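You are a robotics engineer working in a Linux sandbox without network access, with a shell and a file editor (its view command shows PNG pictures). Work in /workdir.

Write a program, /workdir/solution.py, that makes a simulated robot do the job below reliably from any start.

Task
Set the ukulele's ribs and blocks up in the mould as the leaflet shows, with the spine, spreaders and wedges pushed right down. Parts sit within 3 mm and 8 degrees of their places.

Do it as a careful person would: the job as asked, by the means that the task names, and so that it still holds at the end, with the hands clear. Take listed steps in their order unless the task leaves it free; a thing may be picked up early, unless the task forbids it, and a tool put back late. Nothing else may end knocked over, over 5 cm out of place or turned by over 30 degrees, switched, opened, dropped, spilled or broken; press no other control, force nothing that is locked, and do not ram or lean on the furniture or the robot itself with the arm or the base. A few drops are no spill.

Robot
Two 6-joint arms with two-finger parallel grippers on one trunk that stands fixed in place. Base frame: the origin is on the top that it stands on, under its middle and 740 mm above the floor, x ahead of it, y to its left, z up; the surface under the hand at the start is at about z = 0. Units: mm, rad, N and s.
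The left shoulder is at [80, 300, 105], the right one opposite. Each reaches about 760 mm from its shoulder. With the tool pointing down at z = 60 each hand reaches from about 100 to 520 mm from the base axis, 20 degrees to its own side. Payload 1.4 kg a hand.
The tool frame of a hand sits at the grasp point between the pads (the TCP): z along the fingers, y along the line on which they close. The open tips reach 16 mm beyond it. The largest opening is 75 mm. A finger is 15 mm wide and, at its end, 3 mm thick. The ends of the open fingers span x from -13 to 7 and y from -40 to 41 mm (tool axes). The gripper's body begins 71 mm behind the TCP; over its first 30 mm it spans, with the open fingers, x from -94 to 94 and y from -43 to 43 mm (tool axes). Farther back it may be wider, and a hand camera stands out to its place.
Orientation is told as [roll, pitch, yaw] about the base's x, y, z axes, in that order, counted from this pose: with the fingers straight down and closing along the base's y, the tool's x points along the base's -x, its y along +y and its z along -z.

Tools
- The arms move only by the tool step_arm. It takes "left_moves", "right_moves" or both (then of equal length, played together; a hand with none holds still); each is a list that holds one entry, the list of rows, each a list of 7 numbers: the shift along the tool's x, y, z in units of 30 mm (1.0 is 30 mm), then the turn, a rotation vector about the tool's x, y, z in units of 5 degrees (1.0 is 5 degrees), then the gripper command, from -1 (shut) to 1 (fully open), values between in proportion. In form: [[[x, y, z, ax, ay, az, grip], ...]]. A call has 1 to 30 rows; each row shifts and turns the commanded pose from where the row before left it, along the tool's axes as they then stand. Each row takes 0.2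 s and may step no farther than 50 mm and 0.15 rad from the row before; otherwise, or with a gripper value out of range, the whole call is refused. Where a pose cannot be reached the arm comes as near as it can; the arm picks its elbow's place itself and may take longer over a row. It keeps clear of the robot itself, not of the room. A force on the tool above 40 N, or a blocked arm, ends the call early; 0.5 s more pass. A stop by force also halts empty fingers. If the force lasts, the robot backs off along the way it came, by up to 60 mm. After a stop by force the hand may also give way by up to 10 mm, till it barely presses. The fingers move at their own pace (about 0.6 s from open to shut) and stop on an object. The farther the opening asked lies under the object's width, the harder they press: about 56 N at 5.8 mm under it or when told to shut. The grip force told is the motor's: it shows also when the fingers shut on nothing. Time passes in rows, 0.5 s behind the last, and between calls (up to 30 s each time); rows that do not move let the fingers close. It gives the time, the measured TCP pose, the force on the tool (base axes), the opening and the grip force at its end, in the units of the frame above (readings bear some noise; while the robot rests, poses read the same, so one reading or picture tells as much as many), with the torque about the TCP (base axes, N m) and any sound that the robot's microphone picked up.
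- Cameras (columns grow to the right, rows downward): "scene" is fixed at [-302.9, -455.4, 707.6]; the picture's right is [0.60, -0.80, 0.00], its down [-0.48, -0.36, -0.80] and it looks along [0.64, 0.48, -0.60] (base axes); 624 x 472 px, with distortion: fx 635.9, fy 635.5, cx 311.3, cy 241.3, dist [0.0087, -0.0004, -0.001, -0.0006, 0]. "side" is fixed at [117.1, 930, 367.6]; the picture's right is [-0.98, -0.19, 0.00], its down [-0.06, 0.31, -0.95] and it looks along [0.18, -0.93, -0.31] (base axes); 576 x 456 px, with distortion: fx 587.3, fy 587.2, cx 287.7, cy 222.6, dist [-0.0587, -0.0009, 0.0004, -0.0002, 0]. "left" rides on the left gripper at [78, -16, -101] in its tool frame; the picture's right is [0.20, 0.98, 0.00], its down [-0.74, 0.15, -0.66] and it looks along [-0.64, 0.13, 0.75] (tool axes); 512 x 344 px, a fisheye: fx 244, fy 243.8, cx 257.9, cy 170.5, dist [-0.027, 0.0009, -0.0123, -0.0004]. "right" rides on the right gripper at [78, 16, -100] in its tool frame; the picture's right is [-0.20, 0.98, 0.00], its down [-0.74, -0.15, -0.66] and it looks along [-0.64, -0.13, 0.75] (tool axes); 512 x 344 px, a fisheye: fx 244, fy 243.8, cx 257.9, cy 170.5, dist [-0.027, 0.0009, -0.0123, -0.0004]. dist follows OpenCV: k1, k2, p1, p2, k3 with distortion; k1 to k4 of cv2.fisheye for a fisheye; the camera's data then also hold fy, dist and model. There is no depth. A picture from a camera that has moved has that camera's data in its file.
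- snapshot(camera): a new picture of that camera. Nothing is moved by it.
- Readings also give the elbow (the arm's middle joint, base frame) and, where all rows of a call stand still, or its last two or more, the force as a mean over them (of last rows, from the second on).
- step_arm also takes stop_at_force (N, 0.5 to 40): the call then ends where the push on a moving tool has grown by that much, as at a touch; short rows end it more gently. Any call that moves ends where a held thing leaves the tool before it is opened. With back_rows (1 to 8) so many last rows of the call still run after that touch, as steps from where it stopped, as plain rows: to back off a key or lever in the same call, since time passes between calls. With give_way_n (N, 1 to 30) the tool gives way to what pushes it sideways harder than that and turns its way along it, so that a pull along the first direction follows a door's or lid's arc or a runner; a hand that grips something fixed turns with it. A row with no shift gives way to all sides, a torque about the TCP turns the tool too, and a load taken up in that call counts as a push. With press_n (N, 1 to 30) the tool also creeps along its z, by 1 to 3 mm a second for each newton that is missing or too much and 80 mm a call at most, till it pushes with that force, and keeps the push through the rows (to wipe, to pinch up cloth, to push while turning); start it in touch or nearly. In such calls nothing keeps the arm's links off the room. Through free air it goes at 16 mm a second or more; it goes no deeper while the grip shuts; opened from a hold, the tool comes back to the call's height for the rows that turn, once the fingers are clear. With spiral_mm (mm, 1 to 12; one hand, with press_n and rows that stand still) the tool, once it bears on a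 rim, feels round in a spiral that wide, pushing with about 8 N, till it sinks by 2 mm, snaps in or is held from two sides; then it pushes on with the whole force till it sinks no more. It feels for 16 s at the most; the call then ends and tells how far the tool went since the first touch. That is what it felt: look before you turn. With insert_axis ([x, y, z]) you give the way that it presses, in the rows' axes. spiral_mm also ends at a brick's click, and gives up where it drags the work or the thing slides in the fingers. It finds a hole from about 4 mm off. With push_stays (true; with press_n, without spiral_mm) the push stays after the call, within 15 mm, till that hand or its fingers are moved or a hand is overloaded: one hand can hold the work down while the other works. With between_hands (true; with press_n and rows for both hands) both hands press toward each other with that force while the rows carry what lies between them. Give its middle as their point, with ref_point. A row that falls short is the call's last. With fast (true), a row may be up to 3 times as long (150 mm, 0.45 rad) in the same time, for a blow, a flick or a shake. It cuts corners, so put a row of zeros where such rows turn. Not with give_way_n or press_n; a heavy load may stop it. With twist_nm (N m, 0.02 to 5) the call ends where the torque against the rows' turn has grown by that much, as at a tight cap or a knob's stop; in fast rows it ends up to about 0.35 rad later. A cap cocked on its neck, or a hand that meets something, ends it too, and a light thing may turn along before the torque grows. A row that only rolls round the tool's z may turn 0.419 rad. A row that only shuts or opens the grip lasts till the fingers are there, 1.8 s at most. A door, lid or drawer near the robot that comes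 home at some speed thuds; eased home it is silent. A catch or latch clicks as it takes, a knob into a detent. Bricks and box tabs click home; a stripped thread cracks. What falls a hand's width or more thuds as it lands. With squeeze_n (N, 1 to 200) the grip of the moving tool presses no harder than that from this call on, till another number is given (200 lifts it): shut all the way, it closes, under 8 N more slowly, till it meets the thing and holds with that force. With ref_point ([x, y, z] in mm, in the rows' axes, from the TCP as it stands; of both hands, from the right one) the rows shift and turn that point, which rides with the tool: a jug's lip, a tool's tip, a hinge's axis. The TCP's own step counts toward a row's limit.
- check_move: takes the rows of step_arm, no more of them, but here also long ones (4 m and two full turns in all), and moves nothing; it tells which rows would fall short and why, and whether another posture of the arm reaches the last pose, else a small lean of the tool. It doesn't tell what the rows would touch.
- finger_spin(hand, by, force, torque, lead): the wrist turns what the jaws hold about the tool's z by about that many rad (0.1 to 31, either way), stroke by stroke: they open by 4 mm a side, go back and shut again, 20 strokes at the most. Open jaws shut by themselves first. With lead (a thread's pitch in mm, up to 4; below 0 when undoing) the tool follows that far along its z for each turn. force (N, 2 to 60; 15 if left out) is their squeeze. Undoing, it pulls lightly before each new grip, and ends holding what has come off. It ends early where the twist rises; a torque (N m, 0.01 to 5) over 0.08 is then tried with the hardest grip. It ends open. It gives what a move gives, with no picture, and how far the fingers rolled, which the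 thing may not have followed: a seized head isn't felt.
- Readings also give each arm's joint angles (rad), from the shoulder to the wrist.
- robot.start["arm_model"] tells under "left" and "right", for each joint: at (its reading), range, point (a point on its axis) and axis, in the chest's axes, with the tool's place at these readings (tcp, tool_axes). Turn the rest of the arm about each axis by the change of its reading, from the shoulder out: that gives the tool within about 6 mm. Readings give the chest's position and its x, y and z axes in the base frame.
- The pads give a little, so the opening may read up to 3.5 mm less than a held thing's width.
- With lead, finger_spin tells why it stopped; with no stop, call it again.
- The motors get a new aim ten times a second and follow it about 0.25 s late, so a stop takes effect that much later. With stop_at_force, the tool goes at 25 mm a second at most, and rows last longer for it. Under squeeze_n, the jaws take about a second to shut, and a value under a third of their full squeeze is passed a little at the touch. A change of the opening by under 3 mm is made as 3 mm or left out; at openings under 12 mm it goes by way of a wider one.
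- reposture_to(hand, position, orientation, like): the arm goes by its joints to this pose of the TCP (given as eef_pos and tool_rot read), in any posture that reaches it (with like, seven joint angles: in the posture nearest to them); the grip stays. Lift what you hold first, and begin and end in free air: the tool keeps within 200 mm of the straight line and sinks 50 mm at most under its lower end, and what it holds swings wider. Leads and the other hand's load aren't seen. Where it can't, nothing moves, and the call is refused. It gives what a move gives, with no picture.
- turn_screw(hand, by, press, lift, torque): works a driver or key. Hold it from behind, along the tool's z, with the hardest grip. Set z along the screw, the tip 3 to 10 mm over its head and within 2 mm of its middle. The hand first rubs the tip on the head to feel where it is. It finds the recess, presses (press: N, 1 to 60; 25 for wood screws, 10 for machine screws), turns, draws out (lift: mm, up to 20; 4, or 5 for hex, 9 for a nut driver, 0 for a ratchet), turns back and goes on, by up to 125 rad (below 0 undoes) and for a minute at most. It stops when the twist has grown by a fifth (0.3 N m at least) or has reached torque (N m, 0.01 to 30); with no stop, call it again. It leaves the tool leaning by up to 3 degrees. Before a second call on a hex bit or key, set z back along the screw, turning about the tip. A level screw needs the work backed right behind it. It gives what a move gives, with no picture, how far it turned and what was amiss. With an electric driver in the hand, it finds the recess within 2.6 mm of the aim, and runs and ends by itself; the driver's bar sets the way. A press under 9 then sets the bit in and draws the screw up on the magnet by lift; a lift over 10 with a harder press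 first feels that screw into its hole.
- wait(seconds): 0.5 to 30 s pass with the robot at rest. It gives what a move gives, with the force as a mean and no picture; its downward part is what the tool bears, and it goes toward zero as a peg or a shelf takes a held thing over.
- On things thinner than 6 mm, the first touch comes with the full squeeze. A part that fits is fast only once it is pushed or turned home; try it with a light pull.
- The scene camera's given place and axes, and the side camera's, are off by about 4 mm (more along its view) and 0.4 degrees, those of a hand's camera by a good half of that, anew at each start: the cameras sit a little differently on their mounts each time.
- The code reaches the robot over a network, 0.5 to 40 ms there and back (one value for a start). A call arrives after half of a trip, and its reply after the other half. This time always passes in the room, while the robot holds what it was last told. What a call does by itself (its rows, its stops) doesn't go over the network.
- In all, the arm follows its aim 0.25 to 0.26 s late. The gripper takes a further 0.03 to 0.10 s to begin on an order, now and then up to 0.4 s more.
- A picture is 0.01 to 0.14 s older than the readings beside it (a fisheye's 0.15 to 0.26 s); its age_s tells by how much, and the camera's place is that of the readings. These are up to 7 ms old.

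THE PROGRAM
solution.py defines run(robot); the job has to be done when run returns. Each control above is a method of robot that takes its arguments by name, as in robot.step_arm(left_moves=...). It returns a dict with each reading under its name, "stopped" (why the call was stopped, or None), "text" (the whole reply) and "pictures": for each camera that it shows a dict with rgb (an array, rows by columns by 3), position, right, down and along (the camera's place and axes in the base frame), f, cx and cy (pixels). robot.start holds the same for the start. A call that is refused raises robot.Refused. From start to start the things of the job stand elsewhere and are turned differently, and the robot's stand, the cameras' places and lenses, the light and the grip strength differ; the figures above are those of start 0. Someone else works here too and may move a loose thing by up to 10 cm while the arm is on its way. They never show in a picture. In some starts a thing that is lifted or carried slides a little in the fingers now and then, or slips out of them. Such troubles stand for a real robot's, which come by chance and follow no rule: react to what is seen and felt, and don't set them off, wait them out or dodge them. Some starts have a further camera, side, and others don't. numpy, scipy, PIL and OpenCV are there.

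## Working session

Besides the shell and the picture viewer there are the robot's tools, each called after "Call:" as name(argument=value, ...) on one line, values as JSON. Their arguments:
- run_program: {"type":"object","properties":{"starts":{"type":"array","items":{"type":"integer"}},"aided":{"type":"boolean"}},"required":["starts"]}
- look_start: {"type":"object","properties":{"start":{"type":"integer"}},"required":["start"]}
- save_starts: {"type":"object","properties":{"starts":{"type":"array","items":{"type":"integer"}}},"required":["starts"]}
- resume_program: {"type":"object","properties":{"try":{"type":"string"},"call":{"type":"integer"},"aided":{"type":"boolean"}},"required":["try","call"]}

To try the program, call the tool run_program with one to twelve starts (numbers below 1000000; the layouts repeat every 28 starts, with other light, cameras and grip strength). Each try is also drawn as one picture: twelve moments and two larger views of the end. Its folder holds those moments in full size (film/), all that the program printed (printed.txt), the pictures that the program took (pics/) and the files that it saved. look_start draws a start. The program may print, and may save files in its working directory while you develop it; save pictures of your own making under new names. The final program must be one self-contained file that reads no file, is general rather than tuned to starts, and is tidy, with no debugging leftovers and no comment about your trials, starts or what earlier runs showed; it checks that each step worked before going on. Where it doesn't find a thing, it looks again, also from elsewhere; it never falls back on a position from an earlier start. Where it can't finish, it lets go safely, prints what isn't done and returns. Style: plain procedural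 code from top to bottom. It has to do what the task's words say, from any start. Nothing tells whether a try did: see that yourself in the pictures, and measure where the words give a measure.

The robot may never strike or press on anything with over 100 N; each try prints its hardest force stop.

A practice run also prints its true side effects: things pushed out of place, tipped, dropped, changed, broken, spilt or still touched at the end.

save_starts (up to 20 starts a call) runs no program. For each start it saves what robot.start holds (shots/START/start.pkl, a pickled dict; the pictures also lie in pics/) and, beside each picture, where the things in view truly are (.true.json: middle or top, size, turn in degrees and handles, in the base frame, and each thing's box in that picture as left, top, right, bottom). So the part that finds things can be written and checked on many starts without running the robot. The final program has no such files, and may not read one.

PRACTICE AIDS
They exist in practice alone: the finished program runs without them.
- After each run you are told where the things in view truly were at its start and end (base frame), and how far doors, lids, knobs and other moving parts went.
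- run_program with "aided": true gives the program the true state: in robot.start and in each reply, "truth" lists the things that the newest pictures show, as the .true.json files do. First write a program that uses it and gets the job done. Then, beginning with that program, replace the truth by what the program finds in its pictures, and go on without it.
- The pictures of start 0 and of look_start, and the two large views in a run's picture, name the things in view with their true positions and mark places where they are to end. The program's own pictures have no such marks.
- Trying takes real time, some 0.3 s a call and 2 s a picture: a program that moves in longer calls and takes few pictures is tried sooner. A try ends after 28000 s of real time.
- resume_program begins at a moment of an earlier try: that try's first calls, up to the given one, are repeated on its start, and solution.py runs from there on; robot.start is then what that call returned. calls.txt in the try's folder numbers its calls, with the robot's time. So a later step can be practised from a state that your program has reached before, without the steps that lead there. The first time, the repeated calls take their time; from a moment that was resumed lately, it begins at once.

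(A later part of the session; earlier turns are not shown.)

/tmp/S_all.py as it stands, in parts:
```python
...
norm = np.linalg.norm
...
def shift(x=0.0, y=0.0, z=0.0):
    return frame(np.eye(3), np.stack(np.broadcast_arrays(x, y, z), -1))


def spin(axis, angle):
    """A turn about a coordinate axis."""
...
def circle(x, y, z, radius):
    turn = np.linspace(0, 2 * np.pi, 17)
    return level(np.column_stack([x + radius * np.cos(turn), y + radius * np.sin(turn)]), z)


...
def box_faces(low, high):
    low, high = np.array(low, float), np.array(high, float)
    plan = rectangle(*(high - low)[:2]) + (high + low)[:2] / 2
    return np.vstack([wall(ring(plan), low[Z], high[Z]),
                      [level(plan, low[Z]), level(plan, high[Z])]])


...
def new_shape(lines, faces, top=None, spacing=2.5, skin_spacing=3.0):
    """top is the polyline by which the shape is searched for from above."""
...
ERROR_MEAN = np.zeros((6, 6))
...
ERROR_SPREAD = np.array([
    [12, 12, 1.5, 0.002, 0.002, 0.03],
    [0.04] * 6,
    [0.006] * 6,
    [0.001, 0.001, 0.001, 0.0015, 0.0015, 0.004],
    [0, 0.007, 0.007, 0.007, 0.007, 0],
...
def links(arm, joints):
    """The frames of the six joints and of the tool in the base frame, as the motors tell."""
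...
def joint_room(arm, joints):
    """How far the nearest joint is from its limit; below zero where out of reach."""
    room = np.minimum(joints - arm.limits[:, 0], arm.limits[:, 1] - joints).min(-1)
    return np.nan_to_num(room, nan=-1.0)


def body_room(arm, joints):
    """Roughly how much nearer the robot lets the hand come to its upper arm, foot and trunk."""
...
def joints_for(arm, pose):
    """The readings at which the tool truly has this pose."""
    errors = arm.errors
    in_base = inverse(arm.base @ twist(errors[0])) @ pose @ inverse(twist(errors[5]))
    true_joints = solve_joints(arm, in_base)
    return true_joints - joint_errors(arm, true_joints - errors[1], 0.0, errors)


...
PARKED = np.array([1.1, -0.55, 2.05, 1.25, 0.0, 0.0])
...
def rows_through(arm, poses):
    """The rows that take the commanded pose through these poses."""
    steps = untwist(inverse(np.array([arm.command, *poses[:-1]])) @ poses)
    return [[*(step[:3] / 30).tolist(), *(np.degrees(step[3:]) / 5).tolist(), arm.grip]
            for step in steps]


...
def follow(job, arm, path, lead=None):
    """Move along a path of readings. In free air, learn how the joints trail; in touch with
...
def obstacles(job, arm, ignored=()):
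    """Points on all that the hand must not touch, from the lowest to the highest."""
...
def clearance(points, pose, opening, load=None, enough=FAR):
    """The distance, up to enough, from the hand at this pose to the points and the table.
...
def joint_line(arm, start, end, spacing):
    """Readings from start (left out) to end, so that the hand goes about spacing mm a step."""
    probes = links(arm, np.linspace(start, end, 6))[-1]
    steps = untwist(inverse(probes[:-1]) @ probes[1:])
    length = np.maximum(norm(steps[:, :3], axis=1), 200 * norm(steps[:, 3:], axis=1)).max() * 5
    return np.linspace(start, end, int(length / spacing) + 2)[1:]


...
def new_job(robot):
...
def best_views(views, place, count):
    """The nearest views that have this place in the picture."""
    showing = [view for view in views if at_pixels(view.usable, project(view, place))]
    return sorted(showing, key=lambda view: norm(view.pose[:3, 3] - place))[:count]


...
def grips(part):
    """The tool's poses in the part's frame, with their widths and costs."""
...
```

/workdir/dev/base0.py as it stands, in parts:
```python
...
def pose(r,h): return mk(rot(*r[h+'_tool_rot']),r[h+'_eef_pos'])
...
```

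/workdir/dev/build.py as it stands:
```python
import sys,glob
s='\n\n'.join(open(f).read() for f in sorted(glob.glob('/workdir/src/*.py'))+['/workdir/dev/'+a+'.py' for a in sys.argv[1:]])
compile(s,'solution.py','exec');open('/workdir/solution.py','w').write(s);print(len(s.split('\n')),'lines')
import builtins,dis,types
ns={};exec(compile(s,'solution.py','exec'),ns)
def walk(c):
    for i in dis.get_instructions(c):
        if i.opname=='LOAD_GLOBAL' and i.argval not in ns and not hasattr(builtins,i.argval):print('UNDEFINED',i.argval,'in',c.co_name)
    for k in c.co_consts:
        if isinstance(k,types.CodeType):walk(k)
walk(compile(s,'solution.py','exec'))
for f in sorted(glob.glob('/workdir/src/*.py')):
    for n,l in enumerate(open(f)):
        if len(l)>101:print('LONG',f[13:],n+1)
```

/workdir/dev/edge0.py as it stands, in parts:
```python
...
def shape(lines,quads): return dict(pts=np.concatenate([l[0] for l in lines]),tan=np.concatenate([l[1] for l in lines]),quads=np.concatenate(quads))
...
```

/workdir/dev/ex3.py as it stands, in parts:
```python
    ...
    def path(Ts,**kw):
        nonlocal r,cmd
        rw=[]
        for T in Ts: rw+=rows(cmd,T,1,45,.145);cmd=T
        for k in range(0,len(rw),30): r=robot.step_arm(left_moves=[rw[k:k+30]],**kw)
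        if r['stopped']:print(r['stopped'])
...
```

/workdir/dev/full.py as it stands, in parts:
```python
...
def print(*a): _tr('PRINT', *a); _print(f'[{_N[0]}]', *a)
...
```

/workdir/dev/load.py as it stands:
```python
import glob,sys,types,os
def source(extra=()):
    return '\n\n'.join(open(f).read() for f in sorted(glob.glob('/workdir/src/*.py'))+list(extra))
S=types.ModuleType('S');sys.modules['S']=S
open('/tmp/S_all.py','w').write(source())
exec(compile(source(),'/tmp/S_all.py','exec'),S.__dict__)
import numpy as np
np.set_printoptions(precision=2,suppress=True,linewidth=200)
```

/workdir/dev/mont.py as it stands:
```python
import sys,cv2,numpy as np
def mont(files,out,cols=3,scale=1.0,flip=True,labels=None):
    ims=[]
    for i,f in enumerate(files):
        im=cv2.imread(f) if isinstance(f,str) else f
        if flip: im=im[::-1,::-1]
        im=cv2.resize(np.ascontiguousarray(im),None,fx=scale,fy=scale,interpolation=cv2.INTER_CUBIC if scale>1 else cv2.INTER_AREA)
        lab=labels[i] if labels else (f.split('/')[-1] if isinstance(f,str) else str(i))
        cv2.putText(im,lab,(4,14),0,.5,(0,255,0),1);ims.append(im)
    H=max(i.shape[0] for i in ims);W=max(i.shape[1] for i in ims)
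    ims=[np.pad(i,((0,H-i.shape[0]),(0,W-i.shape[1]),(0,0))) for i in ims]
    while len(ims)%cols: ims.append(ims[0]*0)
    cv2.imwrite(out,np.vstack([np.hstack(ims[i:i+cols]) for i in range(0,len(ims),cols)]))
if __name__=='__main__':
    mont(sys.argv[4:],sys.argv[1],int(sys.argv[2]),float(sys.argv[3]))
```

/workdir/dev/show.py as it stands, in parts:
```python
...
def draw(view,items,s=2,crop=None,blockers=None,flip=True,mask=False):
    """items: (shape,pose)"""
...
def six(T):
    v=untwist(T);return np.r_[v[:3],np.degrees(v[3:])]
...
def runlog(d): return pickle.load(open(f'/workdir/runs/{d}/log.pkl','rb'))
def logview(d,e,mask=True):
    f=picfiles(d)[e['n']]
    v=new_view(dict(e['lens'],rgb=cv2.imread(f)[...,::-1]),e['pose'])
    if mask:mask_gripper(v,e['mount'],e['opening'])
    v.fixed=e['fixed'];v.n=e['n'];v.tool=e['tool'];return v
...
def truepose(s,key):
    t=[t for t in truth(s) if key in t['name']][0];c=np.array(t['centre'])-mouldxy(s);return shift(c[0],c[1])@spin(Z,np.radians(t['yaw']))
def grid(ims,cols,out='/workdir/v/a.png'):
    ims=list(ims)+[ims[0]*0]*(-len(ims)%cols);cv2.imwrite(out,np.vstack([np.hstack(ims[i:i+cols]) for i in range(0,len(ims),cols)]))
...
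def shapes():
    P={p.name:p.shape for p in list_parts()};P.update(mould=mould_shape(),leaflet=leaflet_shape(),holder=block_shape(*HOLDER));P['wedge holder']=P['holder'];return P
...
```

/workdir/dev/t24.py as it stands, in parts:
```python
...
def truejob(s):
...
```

```bash
cd /workdir/dev && cat > t53.py <<'E'
from show import *
from scipy.optimize import least_squares
Q,y=pickle.load(open('reach2.pkl','rb'));Qb=Q[y==1];sd=np.ones(len(Qb))
S=pickle.load(open('reach_s.pkl','rb'))
Q2=[];s2=[]
for name,foot,q,k,why in S:
    if 0<k<len(q) and abs(q[k,0])<1.3 : Q2.append((q[k]+q[k-1])/2);s2.append(1 if name=='left' else -1)
Qb=np.vstack([Qb,Q2]);sd=np.r_[sd,s2];print(len(Qb))
A=SimpleNamespace(foot=np.zeros(3));L=links(A,Qb);T=L[-1]
def box(p,c,h):
    d=np.abs(p-c)-h;return norm(np.maximum(d,0),axis=-1)+np.minimum(d.max(-1),0)
def room(p,each=False):
    H=p[:n*4].reshape(-1,4);R=p[n*4:]
    B=H[None,:,:3]*np.stack([np.ones(len(sd)),sd,np.ones(len(sd))],1)[:,None]
    W=np.einsum('nij,nkj->nki',T[:,:3,:3],B)+T[:,None,:3,3]
    u=np.einsum('nji,nkj->nki',L[1][:,:3,:3],W-L[1][:,None,:3,3]);f=np.einsum('nji,nkj->nki',L[0][:,:3,:3],W-L[0][:,None,:3,3])
    r=np.stack([box(u,[R[0],0,R[1]],R[2:5])-R[5],box(f,[R[6],0,R[7]],R[8:11])-R[11],box(u,[R[12],0,R[13]],[R[14],R[15],R[16]])-R[17]])-H[:,3]
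    return r if each else r.min((0,2))
best=None
rng=np.random.default_rng(0)
for trial in range(14):
    H0=np.array([[90,-30,-100,10],[90,0,-100,10],[85,-16,-130,10],[-49,0,-110,50],[-12,30,-45,30],[-12,-30,-45,30],[60,-16,-80,10]],float);n=len(H0)
    R0=np.array([-5,132,10,15,132,20, 0,50,15,15,40,30, 0,0,5,20,5,30],float)
    p0=np.r_[H0.ravel(),R0]
    p=p0+rng.normal(0,8,len(p0))
    r=least_squares(lambda p:np.r_[room(p)/2.5,(p-p0)/25],p,loss='soft_l1',max_nfev=80)
    if best is None or r.cost<best.cost:best=r
    print(round(r.cost),end=' ')
p=best.x;print(p[:n*4].reshape(-1,4).round(),p[n*4:].round());r=room(p);print(np.percentile(r[:385],[0,5,25,50,75,95,100]),np.percentile(r[385:],[0,5,25,50,75,95,100]))
e=room(p,True);print(np.bincount(e.transpose(0,2,1).reshape(-1,len(sd)).argmin(0),minlength=3*n).reshape(3,n))
E
python3 t53.py
```

```text
616
58 21 23 33 571 18 23 22 10 16 19 92 11 377 [[  90.  -29. -101.    9.]
 [  89.   -2. -100.    7.]
 [  82.  -16. -130.   10.]
 [ -44.    0. -166.   33.]
 [ -12.   30.  -46.   30.]
 [ -12.  -30.  -46.   30.]
 [  60.  -17.  -81.    9.]] [ 98. 120. 106. -38. 144.   5.  -1.  50.  14.  14.  40.  29.  -3.   1.   2.  18.   3.  26.]
[-0.01 -0.01 -0.01 -0.01 -0.    0.01  0.78] [-0.03 -0.01 -0.01 -0.    0.    0.01  0.64]
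[[  0   0   0 613   0   0   0]
 [  1   0   0   0   0   0   0]
 [  0   1   0   0   0   0   1]]
```

```bash
cd /workdir/dev && cat > t53.py <<'E'
from show import *
from scipy.optimize import least_squares
Q,y=pickle.load(open('reach2.pkl','rb'));Qb=Q[y==1];sd=np.ones(len(Qb))
S=pickle.load(open('reach_s.pkl','rb'))
Q2=[];s2=[]
for name,foot,q,k,why in S:
    if 0<k<len(q) and abs(q[k,0])<1.3 : Q2.append((q[k]+q[k-1])/2);s2.append(1 if name=='left' else -1)
Qb=np.vstack([Qb,Q2]);sd=np.r_[sd,s2];print(len(Qb));w=np.r_[np.ones(385)/1.5,np.ones(len(Q2))/4]
A=SimpleNamespace(foot=np.zeros(3));L=links(A,Qb);T=L[-1]
def box(p,c,h):
    d=np.abs(p-c)-np.abs(h);return norm(np.maximum(d,0),axis=-1)+np.minimum(d.max(-1),0)
def room(p,each=False):
    H=p[:n*4].reshape(-1,4);R=p[n*4:]
    B=H[None,:,:3]*np.stack([np.ones(len(sd)),sd,np.ones(len(sd))],1)[:,None]
    W=np.einsum('nij,nkj->nki',T[:,:3,:3],B)+T[:,None,:3,3]
    u=np.einsum('nji,nkj->nki',L[1][:,:3,:3],W-L[1][:,None,:3,3]);f=np.einsum('nji,nkj->nki',L[0][:,:3,:3],W-L[0][:,None,:3,3])
    r=np.stack([box(u,[R[0],0,R[1]],R[2:5])-R[5],box(f,[R[6],0,R[7]],R[8:11])-R[11],box(u,[R[12],0,R[13]],[R[14],R[15],R[16]])-R[17]])-H[:,3]
    return r if each else r.min((0,2))
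best=None
rng=np.random.default_rng(0)
for trial in range(24):
    H0=np.array([[90,-30,-100,10],[90,0,-100,10],[85,-16,-130,10],[12,50,-80,10],[12,-50,-80,10],[-12,30,-45,30],[-12,-30,-45,30],[60,-16,-80,10],[5,0,5,10]],float);n=len(H0)
    R0=np.array([-5,132,10,15,132,20, 0,50,15,15,40,30, 0,0,5,20,5,30],float)
    p0=np.r_[H0.ravel(),R0]
    p=p0+rng.normal(0,8,len(p0))
    r=least_squares(lambda p:np.r_[room(p)*w,(p-p0)/15],p,loss='soft_l1',max_nfev=60,bounds=(p0-45,p0+45))
    if best is None or r.cost<best.cost:best=r
    print(round(r.cost),end=' ')
p=best.x;print(p[:n*4].reshape(-1,4).round(),p[n*4:].round());r=room(p);print(np.percentile(r[:385],[0,5,25,50,75,95,100]),np.percentile(r[385:],[0,5,25,50,75,95,100]))
e=room(p,True);print(np.bincount(e.transpose(0,2,1).reshape(-1,len(sd)).argmin(0),minlength=3*n).reshape(3,n))
E
time python3 t53.py
```

```text
616
1039 1136 1081 1114 1268 1059 1193 1301 1213 1242 1090 842 1238 1287 1222 947 1270 1182 1333 1039 1037 988 1226 837 [[  55.  -17. -128.   15.]
 [  77.   44.  -82.  -11.]
 [  74.  -11. -136.   -1.]
 [ -19.   35.  -96.   18.]
 [ -21.  -28.  -97.   25.]
 [ -13.   33.  -54.   11.]
 [  -6.  -31.  -45.    8.]
 [  47.   -9.  -94.    2.]
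 [ -19.   12.    2.   23.]] [ -3. 132.  16.   4. 132.   9.   1.  39.  13.  27.  32.  28.  39.  35. -11.   0.  23.  27.]
[-12.25  -5.78  -2.22  -0.07   2.15  10.81  31.41] [-12.29  -7.16  -2.97  -0.41   2.86  13.4   40.84]
[[  0   5   0   0   0   0   0   0   0]
 [  0   7   0   0   1   0   0   0   4]
 [119  24  13  78  61 113  77  79  35]]
real	3m40.976s
user	5m19.637s
sys	0m0.480s
```

```bash
cd /workdir/dev && cat > t54.py <<'E'
from t24 import *
import S
def handles(part):
    length, thickness, height = np.ptp(part.shape.points, axis=0)
    for turned, width, span in ((True, length, thickness), (False, thickness, length)):
        for x in (0,-3,3,span/2-4,4-span/2):
            yield (shift(z=height) @ spin(Z, turned * np.pi / 2) @ shift(x), width,(34, 28, 22, 16, 11), 0)
S.handles=handles
rng=np.random.default_rng(0)
for s in (0,6,7,9,18):
    job=truejob(s);p=job.parts[3]
    for q in job.parts[:3]:q.pose=q.goal;q.seated=True
    S.TILTS=np.radians(np.arange(-48,49,8))
    holds,widths,costs=grips(p);a=job.arms[0]
    pts=obstacles(job,a,[p]);T=p.pose@holds
    good=np.array([joint_room(a,joints_for(a,t))>-0.15 and clearance(pts,t,w+14,enough=8)>2 for t,w in zip(T,widths)]);T=T[good]
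    out=[]
    for trial in range(12):
        a.errors=ERROR_MEAN+ERROR_SPREAD*rng.normal(size=(6,6))*np.array([0,.8,1,1,1,1])[:,None]
        back=-T[:,:3,2]/-T[:,2:3,2];r=[]
        for way,rise in (([0,0,1],45),([0,0,1],24),(back,45)):
            d=np.broadcast_to(way,back.shape)*rise
            J=joints_for(a,np.stack([T,shift(*d.T)@T]));jr=joint_room(a,J).min(0);br=body_room(a,J+[0,0,.04,0,0,0]).min(0)
            r.append(br[jr>0.04].max(initial=-99))
        out.append(r)
    print(s);print(np.array(out).T.round())
E
python3 t54.py
```

```text
0
[[ 2. 18.  7. 26. -1. 11. 14.  3. 16. 16.  7. 14.]
 [ 9. 22. 18. 30.  6. 16. 18.  9. 19. 21. 12. 18.]
 [ 2. 18.  7. 26. -1. 13. 14.  5. 16. 13.  7. 14.]]
6
[[11.  1.  0. 10. -2. 15.  5.  2.  4. 13.  1.  3.]
 [17.  4.  5. 13.  2. 17.  8. 10. 13. 16.  9.  6.]
 [11.  1.  0. 10. -7. 15.  5.  2.  6. 13.  1.  3.]]
7
[[-1. 15. 13.  0.  8. -2. 10.  7.  0. 18. -9.  3.]
 [ 7. 18. 17.  8. 13.  4. 13. 12.  3. 20.  1.  8.]
 [-1. 15. 13.  0.  8. -2. 10.  7. -1. 17. -4.  3.]]
9
[[ -6.  -5. -11.  -7.  -5.  10.   2.   4.   6.   2.  -5.  -4.]
 [ -0.   3.  -3.  -3.   5.  15.   7.  11.  10.   8.   2.   1.]
 [ -4.  -5. -11.  -7.  -5.  10.   3.   4.   4.   3.  -5.  -4.]]
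18
[[ 11.   0. -20.  13. -10.   1.   9.  15.   6.  12.  13.  10.]
 [ 18.  12.  -0.  16.   2.  14.  14.  19.  12.  15.  20.  18.]
 [ 11.   1. -13.  13. -10.   1.   9.  15.   6.  12.  13.  10.]]
```

```bash
cd /workdir/dev && cat > t54.py <<'E'
from t24 import *
import S
def handles(part):
    length, thickness, height = np.ptp(part.shape.points, axis=0)
    for turned, width, span in ((True, length, thickness), (False, thickness, length)):
        for x in (0,-3,3,span/2-4,4-span/2):
            yield (shift(z=height) @ spin(Z, turned * np.pi / 2) @ shift(x), width,(34, 28, 22, 16, 11), 0)
S.handles=handles
for s in (7,9,18):
    rng=np.random.default_rng(0)
    job=truejob(s);p=job.parts[3]
    for q in job.parts[:3]:q.pose=q.goal;q.seated=True
    S.TILTS=np.radians(np.arange(-80,81,4))
    holds,widths,costs=grips(p);a=job.arms[0]
    pts=obstacles(job,a,[p]);T=p.pose@holds
    good=np.array([joint_room(a,joints_for(a,t))>-0.15 and clearance(pts,t,w+14,enough=8)>2 for t,w in zip(T,widths)]);T=T[good]
    out=[]
    for trial in range(12):
        a.errors=ERROR_MEAN+ERROR_SPREAD*rng.normal(size=(6,6))*np.array([0,.8,1,1,1,1])[:,None]
        r=[]
        for rise in (0,10,24):
            J=joints_for(a,np.stack([T,shift(z=rise)@T]));jr=joint_room(a,J).min(0);br=body_room(a,J+[0,0,.04,0,0,0]).min(0)
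            r.append(br[jr>0.03].max(initial=-99))
        out.append(r)
    print(s);print(np.array(out).T.round())
    a=job.arms[1];pts=obstacles(job,a,[p]);T=p.pose@holds;J=joints_for(a,np.stack([T,shift(z=45)@T]));ok=np.flatnonzero(joint_room(a,J).min(0)>.04)
    cl=np.array([clearance(pts,T[k],widths[k]+14,enough=30) for k in ok]);cl2=np.array([clearance(pts[pts[:,2]<-1],T[k],widths[k]+14,enough=30) for k in ok])
    for i in np.argsort(-cl)[:40:8]:
        k=ok[i];print('  right',J[0,k],f'tilt{np.degrees(np.arcsin(holds[k][2,0])):.0f} w{widths[k]:.0f} z{T[k][2,3]:.0f} room{cl[i]:.0f} table{cl2[i]:.0f}')
E
python3 t54.py
```

```text
7
[[ 7. 14. 17. 19. 14. 16. 15. 10. 11. 18. 14.  8.]
 [ 6. 13. 17. 18. 13. 15. 15.  9. 10. 17. 14.  8.]
 [ 3. 11. 15. 16. 11. 13. 14.  7.  8. 16. 12.  5.]]
  right [ 1.53  0.68  1.78 -0.72  0.36  0.07] tilt-80 w30 z69 room-20 table-19
  right [ 1.52  0.68  1.68 -0.47  0.34  0.12] tilt-72 w30 z59 room-22 table-15
  right [ 1.52  0.71  1.7  -0.6   0.35  0.09] tilt-76 w30 z59 room-23 table-22
  right [ 1.52  0.66  1.73 -0.58  0.35  0.09] tilt-76 w30 z70 room-24 table-11
  right [ 1.52  0.7   1.69 -0.51  0.34  0.12] tilt-72 w30 z47 room-27 table-27
9
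[[ 3.  9. 12. 14.  8. 10.  9.  4.  6. 12.  7.  3.]
 [-0.  9. 10. 14.  6. 10.  9.  4.  6. 12.  7.  3.]
 [-4.  5.  7. 12.  3.  5.  7. -1.  3.  8.  6.  1.]]
  right [ 1.32  0.89  0.81  0.97 -0.55 -0.81] tilt-40 w16 z74 room-2 table30
  right [ 1.33  0.9   0.82  0.93 -0.55 -0.8 ] tilt-40 w16 z63 room-4 table30
  right [ 1.33  0.9   0.85  0.91 -0.55 -0.8 ] tilt-40 w16 z57 room-7 table30
  right [ 1.34  0.94  0.77  0.95 -0.54 -0.79] tilt-40 w16 z63 room-8 table30
  right [ 1.33  0.9   0.88  0.88 -0.55 -0.8 ] tilt-40 w16 z51 room-10 table30
18
[[10. 16. 21. 25. 12. 18. 17. 12. 13. 21. 17. 10.]
 [ 7. 15. 21. 25. 11. 18. 17. 12. 12. 21. 17. 10.]
 [ 7. 14. 20. 21.  9. 16. 17.  9. 11. 20. 16.  9.]]
  right [ 1.48  0.35  2.01 -0.36  0.02  0.01] tilt-64 w16 z71 room8 table12
  right [1.48 0.36 1.84 0.01 0.02 0.02] tilt-52 w16 z68 room7 table30
  right [ 1.48  0.36  2.04 -0.39  0.02  0.01] tilt-64 w16 z66 room7 table7
  right [ 1.48  0.35  1.98 -0.25  0.02  0.01] tilt-60 w16 z67 room7 table16
  right [ 1.48  0.41  1.91 -0.18  0.02  0.01] tilt-56 w16 z49 room6 table6
```

```bash
cd /workdir && ls runs/032_start91/pics | head -60 | tr '\n' ' '; python3 - <<'E'
import sys;sys.path.insert(0,'dev')
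from show import *
d='032_start91';L=runlog(d)
E=[e for e in L['views'] if e['n']<=60]
T=truepose(91,'tail')
V=[logview(d,e) for e in E];sv=best_views(V,T[:3,3]+[0,0,30],4)
ims=[]
for v in sv:
    e=[e for e in E if e['n']==v.n][0]
    B=e['base'] if e['arm']=='left' else [x for x in E if x['arm']=='left'][-1]['base']
    cyl=SimpleNamespace(**vars(new_shape([circle(0,0,z,r) for z,r in((0,48),(50,48),(100,48))],[box_faces((0,0,0),(1,1,1))])))
    ims.append(draw(v,[(shapes()['tail block'],T),(cyl,B@shift(60,300))],2,blockers=[]))
grid(ims,2)
E
```

```text
000_left.json 000_left.png 000_right.json 000_right.png 000_scene.json 000_scene.png 000_side.json 000_side.png 003_left.json 003_left.png 008_right.json 008_right.png 011_scene.json 011_scene.png 012_scene.json 012_scene.png 013_side.json 013_side.png 016_left.json 016_left.png 019_left.json 019_left.png 023_left.json 023_left.png 026_left.json 026_left.png 028_left.json 028_left.png 031_left.json 031_left.png 033_left.json 033_left.png 037_left.json 037_left.png 040_left.json 040_left.png 046_right.json 046_right.png 049_right.json 049_right.png 051_right.json 051_right.png 055_right.json 055_right.png 058_right.json 058_right.png 060_right.json 060_right.png 063_right.json 063_right.png 065_right.json 065_right.png 068_right.json 068_right.png 072_left.json 072_left.png 074_left.json 074_left.png 076_left.json 076_left.png 
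```

View /workdir/v/a.png

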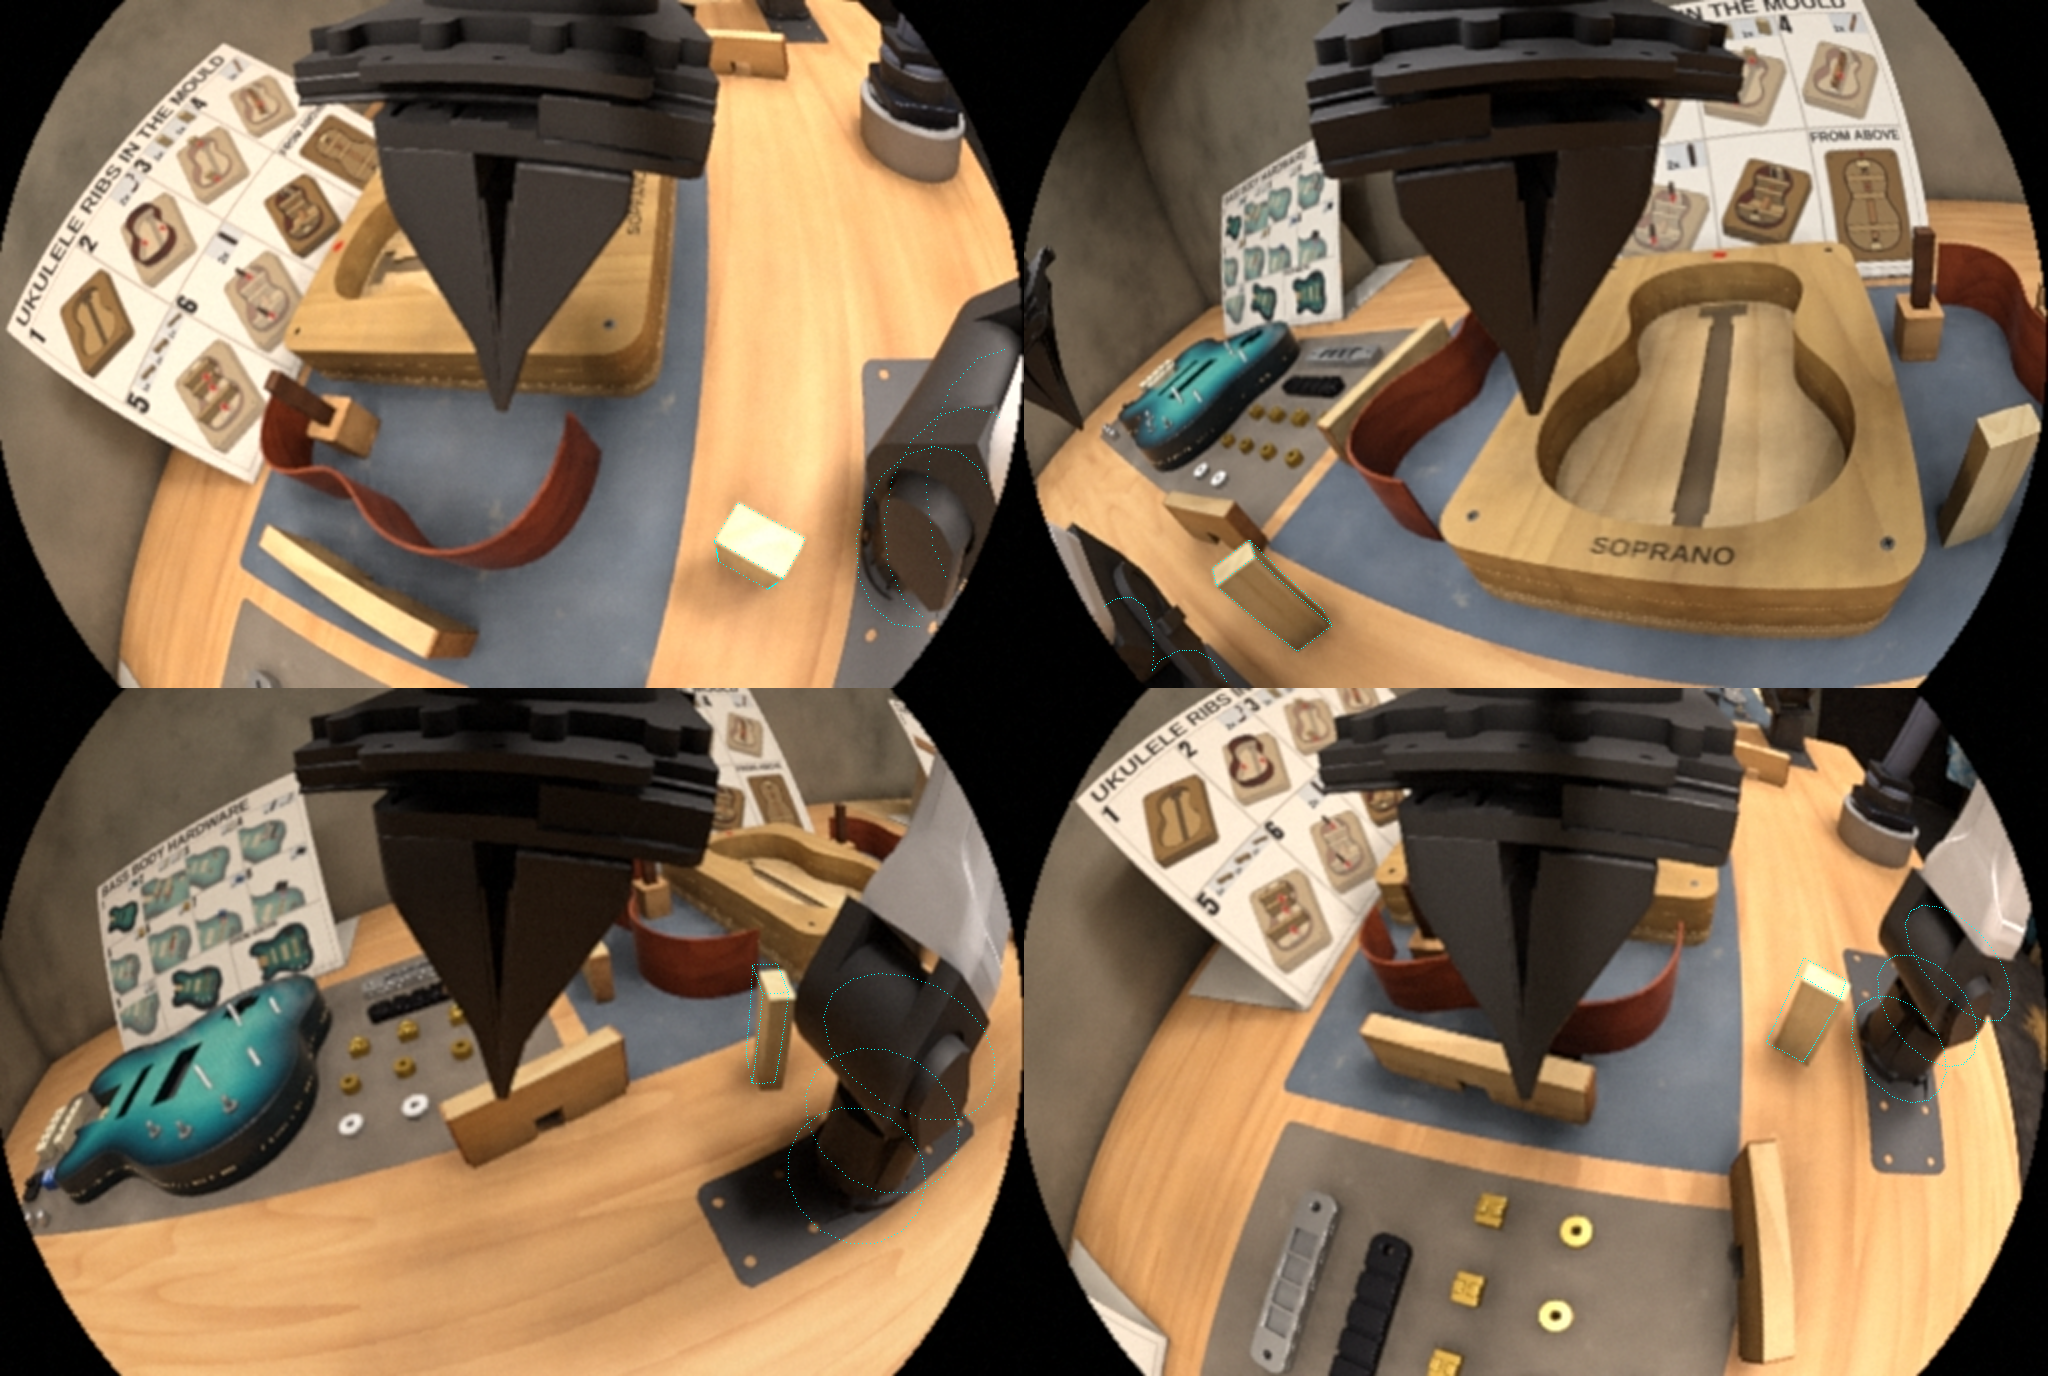

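```bash
cd /workdir/dev && cat > t55.py <<'E'
from t24 import *
import S
def handles(part):
    length, thickness, height = np.ptp(part.shape.points, axis=0)
    for turned, width, span in ((True, length, thickness), (False, thickness, length)):
        for x in (0,span/2-4,4-span/2):
            yield (shift(z=height) @ spin(Z, turned * np.pi / 2) @ shift(x), width,(28, 22, 16, 11), 0)
S.handles=handles;C=[]
for s in (7,9,18):
    rng=np.random.default_rng(0)
    job=truejob(s);p=job.parts[3]
    for q in job.parts[:3]:q.pose=q.goal;q.seated=True
    S.TILTS=np.radians(np.arange(-48,49,4))
    holds,widths,costs=grips(p);a=job.arms[0]
    pts=obstacles(job,a,[p]);T=p.pose@holds
    good=np.array([joint_room(a,joints_for(a,t))>-0.15 and clearance(pts,t,w+14,enough=8)>2 for t,w in zip(T,widths)]);T=T[good];W=widths[good];H=holds[good]
    for trial in range(5):
        a.errors=ERROR_MEAN+ERROR_SPREAD*rng.normal(size=(6,6))*np.array([0,.8,1,1,1,1])[:,None]
        J=joints_for(a,np.stack([T,shift(z=24)@T]));jr=joint_room(a,J);br=body_room(a,J[0])
        k=np.flatnonzero((jr[0]>0.02)&(br>-14));k=k[np.argsort(J[0,k,0])]
        C.append(dict(s=s,trial=trial,J=J[:,k],W=W[k],H=H[k],jr=jr[:,k],br=br[k]));print(s,len(k),end='; ')
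pickle.dump(C,open('cand.pkl','wb'))
E
python3 t55.py; cat > ex14.py <<'E'
import re, pickle
def run(robot):
    job = new_job(robot)
    for a in job.arms:
        follow(job, a, joint_line(a, a.joints, a.joints - [0, 0.25, 0, 0, 0, 0], 20.0))
        follow(job, a, joint_line(a, a.joints, np.append(a.joints[0], PARKED[1:]), 24.0))
        follow(job, a, joint_line(a, a.joints, PARKED * [a.side, 1, 1, 1, 1, 1], 24.0))
    arm = job.arms[0]
    follow(job, arm, joint_line(arm, arm.joints, np.array([-.5, -0.1, 1.9, 1.3, 0, 0]), 24.0))
    C = pickle.load(open('/workdir/dev/cand.pkl', 'rb'))
    def ask(Q):
        if len(Q) == 0: return np.zeros(0, bool)
        try: t = robot.check_move(left_moves=[rows_through(arm, links(arm, Q)[-1])])['text']
        except robot.Refused as e: return np.r_[ask(Q[:len(Q) // 2]), ask(Q[len(Q) // 2:])]
        ok = np.ones(len(Q), bool); ok[[int(x) - 1 for x in re.findall(r'\d+', t.split('(')[0])]] = False
        return ok
    for c in C:
        c['ok'] = []; live = np.arange(len(c['W']))
        for m in (0.0, 0.02, 0.04, 0.07):
            Q = c['J'][0][live] + [0, 0, m, 0, 0, 0]
            ok = np.concatenate([ask(Q[i:i + 28]) for i in range(0, len(Q) + 1, 28)]); live = live[ok]; c['ok'].append(live)
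        l = c['ok'][1]; l = l[c['jr'][1][l] > 0.02]; Q = c['J'][1][l] + [0, 0, 0.02, 0, 0, 0]
        c['up'] = l[np.concatenate([ask(Q[i:i + 28]) for i in range(0, len(Q) + 1, 28)])]
        print(c['s'], len(c['W']), [len(l) for l in c['ok']], len(c['up']))
    pickle.dump(C, open('cand.pkl', 'wb'))
E
cd .. && python3 dev/build.py ex14
```

```text
7 155; 7 276; 7 236; 7 295; 7 191; 9 110; 9 219; 9 180; 9 275; 9 127; 18 180; 18 287; 18 270; 18 290; 18 228; 1978 lines
```

Call:
run_program(starts=[91], aided=true)

```text
start 91: the program ran to its end; ended at 18 s after 253 calls; force stops 0; side effects: none; picture: runs/034_start91/film.png
truly, at the start (base frame, mm): bent mahogany rib middle [366.0, -106.0, 28.0], turned -91.0 degrees; bent mahogany rib middle [360.0, 300.0, 28.0], turned 90.0 degrees; wide neck block middle [270.0, -35.0, 36.0], turned -81.0 degrees; narrow tail block middle [152.0, 313.0, 36.0], turned -24.0 degrees; notched spine middle [363.0, -184.0, 20.0], turned 4.0 degrees; long spreader middle [359.0, 375.0, 24.0], turned -6.0 degrees; short spreader middle [143.0, -127.0, 24.0], turned -18.0 degrees; medium spreader middle [178.0, 462.0, 24.0], turned -79.0 degrees; walnut wedge middle [425.0, -32.0, 48.0], turned 0.0 degrees; walnut wedge middle [425.0, 272.0, 48.0], turned 0.0 degrees; black jack socket middle [328.0, -435.0, 11.0], turned -90.0 degrees; brass saddle middle [328.0, 456.0, 7.0], turned -90.0 degrees; blue tone potentiometer middle [259.0, -435.0, 18.0], turned -90.0 degrees; brass thumb nut middle [278.0, 458.0, 5.0], turned -90.0 degrees; brass saddle middle [328.0, 504.0, 7.0], turned -90.0 degrees; brass thumb nut middle [278.0, 507.0, 5.0], turned -90.0 degrees
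truly, at the end (base frame, mm): bent mahogany rib middle [366.0, -106.0, 28.0], turned -91.0 degrees; bent mahogany rib middle [360.0, 300.0, 28.0], turned 90.0 degrees; wide neck block middle [270.0, -35.0, 36.0], turned -81.0 degrees; narrow tail block middle [152.0, 313.0, 36.0], turned -24.0 degrees; notched spine middle [363.0, -184.0, 20.0], turned 4.0 degrees; long spreader middle [359.0, 375.0, 24.0], turned -6.0 degrees; short spreader middle [143.0, -127.0, 24.0], turned -18.0 degrees; medium spreader middle [178.0, 462.0, 24.0], turned -79.0 degrees; walnut wedge middle [425.0, -32.0, 48.0], turned 0.0 degrees; walnut wedge middle [425.0, 272.0, 48.0], turned 0.0 degrees; large volume potentiometer middle [119.0, -435.0, 18.0], turned -90.0 degrees; large volume potentiometer middle [189.0, -435.0, 18.0], turned -90.0 degrees; blue tone potentiometer middle [259.0, -435.0, 18.0], turned -90.0 degrees; tapered control panel middle [120.0, -600.0, 11.0], turned -90.0 degrees; black jack socket middle [328.0, -435.0, 11.0], turned -90.0 degrees; brass thumb nut middle [278.0, 458.0, 5.0], turned -90.0 degrees
7 155 [13, 8, 0, 0] 1
7 276 [112, 60, 26, 10] 26
7 236 [84, 37, 28, 10] 19
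7 295 [190, 150, 102, 35] 107
7 191 [28, 13, 8, 0] 4
9 110 [4, 1, 0, 0] 0
9 219 [48, 16, 7, 2] 8
9 180 [37, 21, 10, 2] 8
9 275 [136, 86, 38, 4] 37
9 127 [9, 4, 1, 0] 0
18 180 [10, 0, 0, 0] 0
18 287 [134, 84, 39, 4] 9
18 270 [118, 68, 21, 0] 10
18 290 [156, 116, 89, 54] 95
18 228 [23, 4, 0, 0] 0
```

```bash
cd /workdir/dev && python3 - <<'E'
from show import *
C=pickle.load(open('cand.pkl','rb'))
for c in C:
    print(c['s'],c['trial'])
    l=[l for l in c['ok'] if len(l)];m=len(l)-1;l=l[-1]
    for k in l[::max(1,len(l)//3)][:3]:
        H=c['H'][k];pad=H@[0,0,9,1]
        print('   m',m,c['J'][0][k],f"w{c['W'][k]:.0f} tilt{np.degrees(np.arcsin(H[2,0])):.0f} pad",(pad[:3]-[0,0,71.4]).round(),f"br{c['br'][k]:.0f}",c['jr'][:,k],k in c['up'])
E
```

```text
7 0Traceback (most recent call last):
  File "<stdin>", line 5, in <module>
KeyError: 'ok'
```

```bash
cd /workdir/dev && python3 - <<'E'
from show import *
C=pickle.load(open('../runs/034_start91/cand.pkl','rb'))
for c in C:
    print(c['s'],c['trial'])
    l=[l for l in c['ok'] if len(l)];m=len(l)-1;l=l[-1]
    for k in l[::max(1,len(l)//3)][:3]:
        H=c['H'][k];pad=H@[0,0,9,1]
        print('   m',m,c['J'][0][k],f"w{c['W'][k]:.0f} tilt{np.degrees(np.arcsin(H[2,0])):.0f} pad",(pad[:3]-[0,0,71.4]).round(),f"br{c['br'][k]:.0f}",c['jr'][:,k],k in c['up'])
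E
```

```text
7 0
   m 1 [-0.26  0.17  2.19  1.51 -0.12  0.16] w16 tilt40 pad [11.  0. -4.] br13 [ 0.03 -0.07] False
   m 1 [-0.25  0.11  2.22  1.46 -0.11  0.17] w16 tilt36 pad [11.  0. -9.] br11 [ 0.07 -0.03] False
   m 1 [-0.25  0.12  2.24  1.44 -0.11  0.17] w16 tilt36 pad [ 11.   0. -15.] br11 [ 0.1 -0. ] False
7 1
   m 3 [-0.26  0.26  2.12  1.5  -0.18  0.08] w16 tilt44 pad [11.  0. -4.] br19 [ 0.03 -0.06] False
   m 3 [-0.25  0.22  2.16  1.49 -0.18  0.09] w16 tilt44 pad [ 0.  0. -4.] br14 [ 0.05 -0.05] False
   m 3 [-0.25  0.13  2.17  1.43 -0.16  0.11] w16 tilt36 pad [11.  0. -9.] br17 [0.1 0. ] False
7 2
   m 3 [-0.21  0.21  2.13  1.51 -0.13  0.18] w16 tilt44 pad [11.  0. -4.] br23 [ 0.03 -0.07] False
   m 3 [-0.2   0.12  2.21  1.39 -0.11  0.21] w16 tilt36 pad [ 11.   0. -21.] br20 [0.14 0.04] True
   m 3 [-0.2   0.08  2.17  1.46 -0.11  0.21] w16 tilt36 pad [11.  0. -4.] br22 [ 0.07 -0.03] False
7 3
   m 3 [-0.24  0.22  2.13  1.43 -0.16  0.12] w16 tilt40 pad [11.  0. -9.] br23 [0.1 0. ] False
   m 3 [-0.22  0.08  2.17  1.38 -0.14  0.15] w16 tilt32 pad [11.  0. -9.] br22 [0.15 0.05] True
   m 3 [-0.2  -0.07  2.21  1.36 -0.13  0.18] w16 tilt24 pad [11.  0. -4.] br20 [0.18 0.07] True
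7 4
   m 2 [-0.21  0.27  2.17  1.51 -0.14  0.19] w16 tilt44 pad [11.  0. -4.] br19 [ 0.03 -0.07] False
   m 2 [-0.21  0.21  2.19  1.48 -0.14  0.2 ] w16 tilt40 pad [11.  0. -4.] br19 [ 0.05 -0.05] False
   m 2 [-0.2   0.18  2.25  1.38 -0.13  0.22] w16 tilt36 pad [ 11.   0. -21.] br16 [0.15 0.05] True
9 0
   m 1 [-0.8   0.11  2.2   1.49 -0.07  0.11] w16 tilt36 pad [11.  0. -4.] br8 [ 0.05 -0.05] False
9 1
   m 3 [-0.78  0.13  2.15  1.46 -0.12  0.05] w16 tilt36 pad [11.  0. -4.] br15 [ 0.08 -0.02] False
   m 3 [-0.78  0.06  2.17  1.44 -0.12  0.06] w16 tilt32 pad [11.  0. -4.] br13 [ 0.1 -0. ] False
9 2
   m 3 [-0.75  0.09  2.16  1.47 -0.07  0.15] w16 tilt36 pad [11.  0. -4.] br17 [ 0.07 -0.03] False
   m 3 [-0.74  0.02  2.18  1.45 -0.07  0.16] w16 tilt32 pad [11.  0. -4.] br16 [ 0.09 -0.01] False
9 3
   m 3 [-0.77  0.15  2.13  1.43 -0.11  0.07] w16 tilt36 pad [11.  0. -4.] br20 [0.1 0. ] False
   m 3 [-0.77  0.08  2.15  1.41 -0.11  0.08] w16 tilt32 pad [11.  0. -4.] br18 [0.13 0.02] True
   m 3 [-0.76  0.01  2.17  1.39 -0.1   0.09] w16 tilt28 pad [11.  0. -4.] br17 [0.15 0.05] True
9 4
   m 2 [-0.74  0.15  2.2   1.47 -0.09  0.16] w16 tilt36 pad [11.  0. -4.] br13 [ 0.07 -0.03] False
18 0
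   m 0 [-1.5   0.22  2.21  1.5  -0.17  0.19] w16 tilt44 pad [-11.   0.  -9.] br16 [ 0.04 -0.06] False
   m 0 [-1.48  0.09  2.25  1.45 -0.15  0.23] w16 tilt36 pad [-11.   0.  -9.] br15 [ 0.09 -0.02] False
   m 0 [-1.46 -0.06  2.28  1.43 -0.12  0.27] w16 tilt28 pad [-11.   0.  -4.] br10 [0.11 0.  ] False
18 1
   m 3 [-1.46  0.23  2.15  1.49 -0.22  0.13] w16 tilt44 pad [-11.   0.  -4.] br20 [ 0.05 -0.05] False
   m 3 [-1.45  0.17  2.17  1.47 -0.21  0.14] w16 tilt40 pad [-11.   0.  -4.] br20 [ 0.07 -0.03] False
   m 3 [-0.49  0.01  2.28  1.36  0.14 -0.35] w30 tilt32 pad [ -0.  -4. -15.] br20 [0.17 0.07] False
18 2
   m 2 [-1.44  0.19  2.16  1.5  -0.17  0.23] w16 tilt44 pad [-11.   0.  -4.] br26 [ 0.04 -0.06] False
   m 2 [-1.41 -0.    2.23  1.41 -0.14  0.29] w16 tilt32 pad [-11.   0.  -9.] br25 [0.13 0.02] True
   m 2 [-1.35 -0.29  2.32  1.33 -0.08  0.38] w16 tilt16 pad [-11.   0.  -9.] br15 [0.21 0.1 ] True
18 3
   m 3 [-0.55 -0.2   2.28  1.33  0.11 -0.42] w30 tilt20 pad [-0. -4. -4.] br23 [0.2 0.1] True
   m 3 [-0.51 -0.07  2.26  1.37  0.14 -0.37] w30 tilt28 pad [ 0.  0. -4.] br24 [0.17 0.06] True
   m 3 [-0.49  0.08  2.26  1.35  0.17 -0.33] w30 tilt36 pad [  0.   4. -15.] br24 [0.18 0.07] True
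18 4
   m 1 [-1.43  0.25  2.2   1.49 -0.19  0.24] w16 tilt44 pad [-11.   0.  -4.] br22 [ 0.04 -0.06] False
   m 1 [-1.42  0.18  2.22  1.47 -0.18  0.26] w16 tilt40 pad [-11.   0.  -4.] br20 [ 0.07 -0.04] False
   m 1 [-1.42  0.19  2.23  1.45 -0.18  0.26] w16 tilt40 pad [-11.   0.  -9.] br20 [ 0.09 -0.02] False
```

```bash
cd /workdir/dev && python3 - <<'E'
from show import *
L=runlog('032_start88')
for m in L['moves']:print(m['n'],m['arm'],m['q'],m['tool'][:3,3].round(),m['rows'])
for e in L['views']:print(e['n'],e['arm'],round(e['quality'],2),e['fixed'],[(k,six(T)) for k,T in e['things'] if T is not None and k=='leaflet'],six(e['base']))
E
```

```text
1 left [-0.02  0.19  1.28  1.41  0.02 -0.02] [386. 289. 201.] 6
2 left [-0.01 -0.55  2.05  1.25 -0.    0.01] [231. 299. 166.] 8
4 left [ 1.1  -0.56  2.05  1.25  0.01 -0.02] [140. 451. 167.] 13
5 right [ 0.01  0.18  1.27  1.42 -0.02  0.02] [ 383. -292.  205.] 5
6 right [ 0.02 -0.55  2.05  1.25  0.01 -0.01] [ 231. -296.  165.] 8
8 right [-1.09 -0.56  2.05  1.25 -0.01  0.02] [ 141. -452.  167.] 13
11 left [-0.98 -0.26  1.61  1.44 -0.    0.03] [184. 120. 227.] 22
15 left [-0.74  0.21  1.53  1.06  0.06  1.2 ] [ 57.  37. 146.] 13
17 left [-0.92  0.06  1.72  0.75 -0.34 -1.78] [ 22. -58. 181.] 28
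19 left [-1.02 -0.09  1.81  1.15  0.43 -0.1 ] [-172.   15.  160.] 21
21 left [-0.4   0.5   1.14  1.08  0.44 -1.71] [147. -14. 193.] 21
24 left [ 0.08 -0.68  2.11  1.41  0.14  1.91] [-76. 309. 176.] 30
26 left [ 1.11 -0.55  2.04  1.25 -0.   -0.01] [-175.  435.  171.] 28
16 left 0.73 True [('leaflet', array([168.67,  -4.39,   0.07,  -0.05,  -0.04,   1.29]))] [-313.65  -15.87    0.      0.     -0.     -1.3 ]
18 left 0.79 True [('leaflet', array([168.67,  -4.39,   0.07,  -0.05,  -0.04,   1.29]))] [-314.02  -20.83   -0.06    0.     -0.01   -1.11]
20 left 0.76 True [('leaflet', array([168.67,  -4.39,   0.07,  -0.05,  -0.04,   1.29]))] [-316.4   -22.47    0.02    0.     -0.02   -0.74]
22 left 0.78 True [('leaflet', array([168.67,  -4.39,   0.07,  -0.05,  -0.04,   1.29]))] [-316.55  -21.7     0.08    0.     -0.04   -0.64]
25 left 0.62 True [('leaflet', array([168.67,  -4.39,   0.07,  -0.05,  -0.04,   1.29]))] [-316.85  -21.48    0.13    0.07   -0.15   -0.6 ]
```

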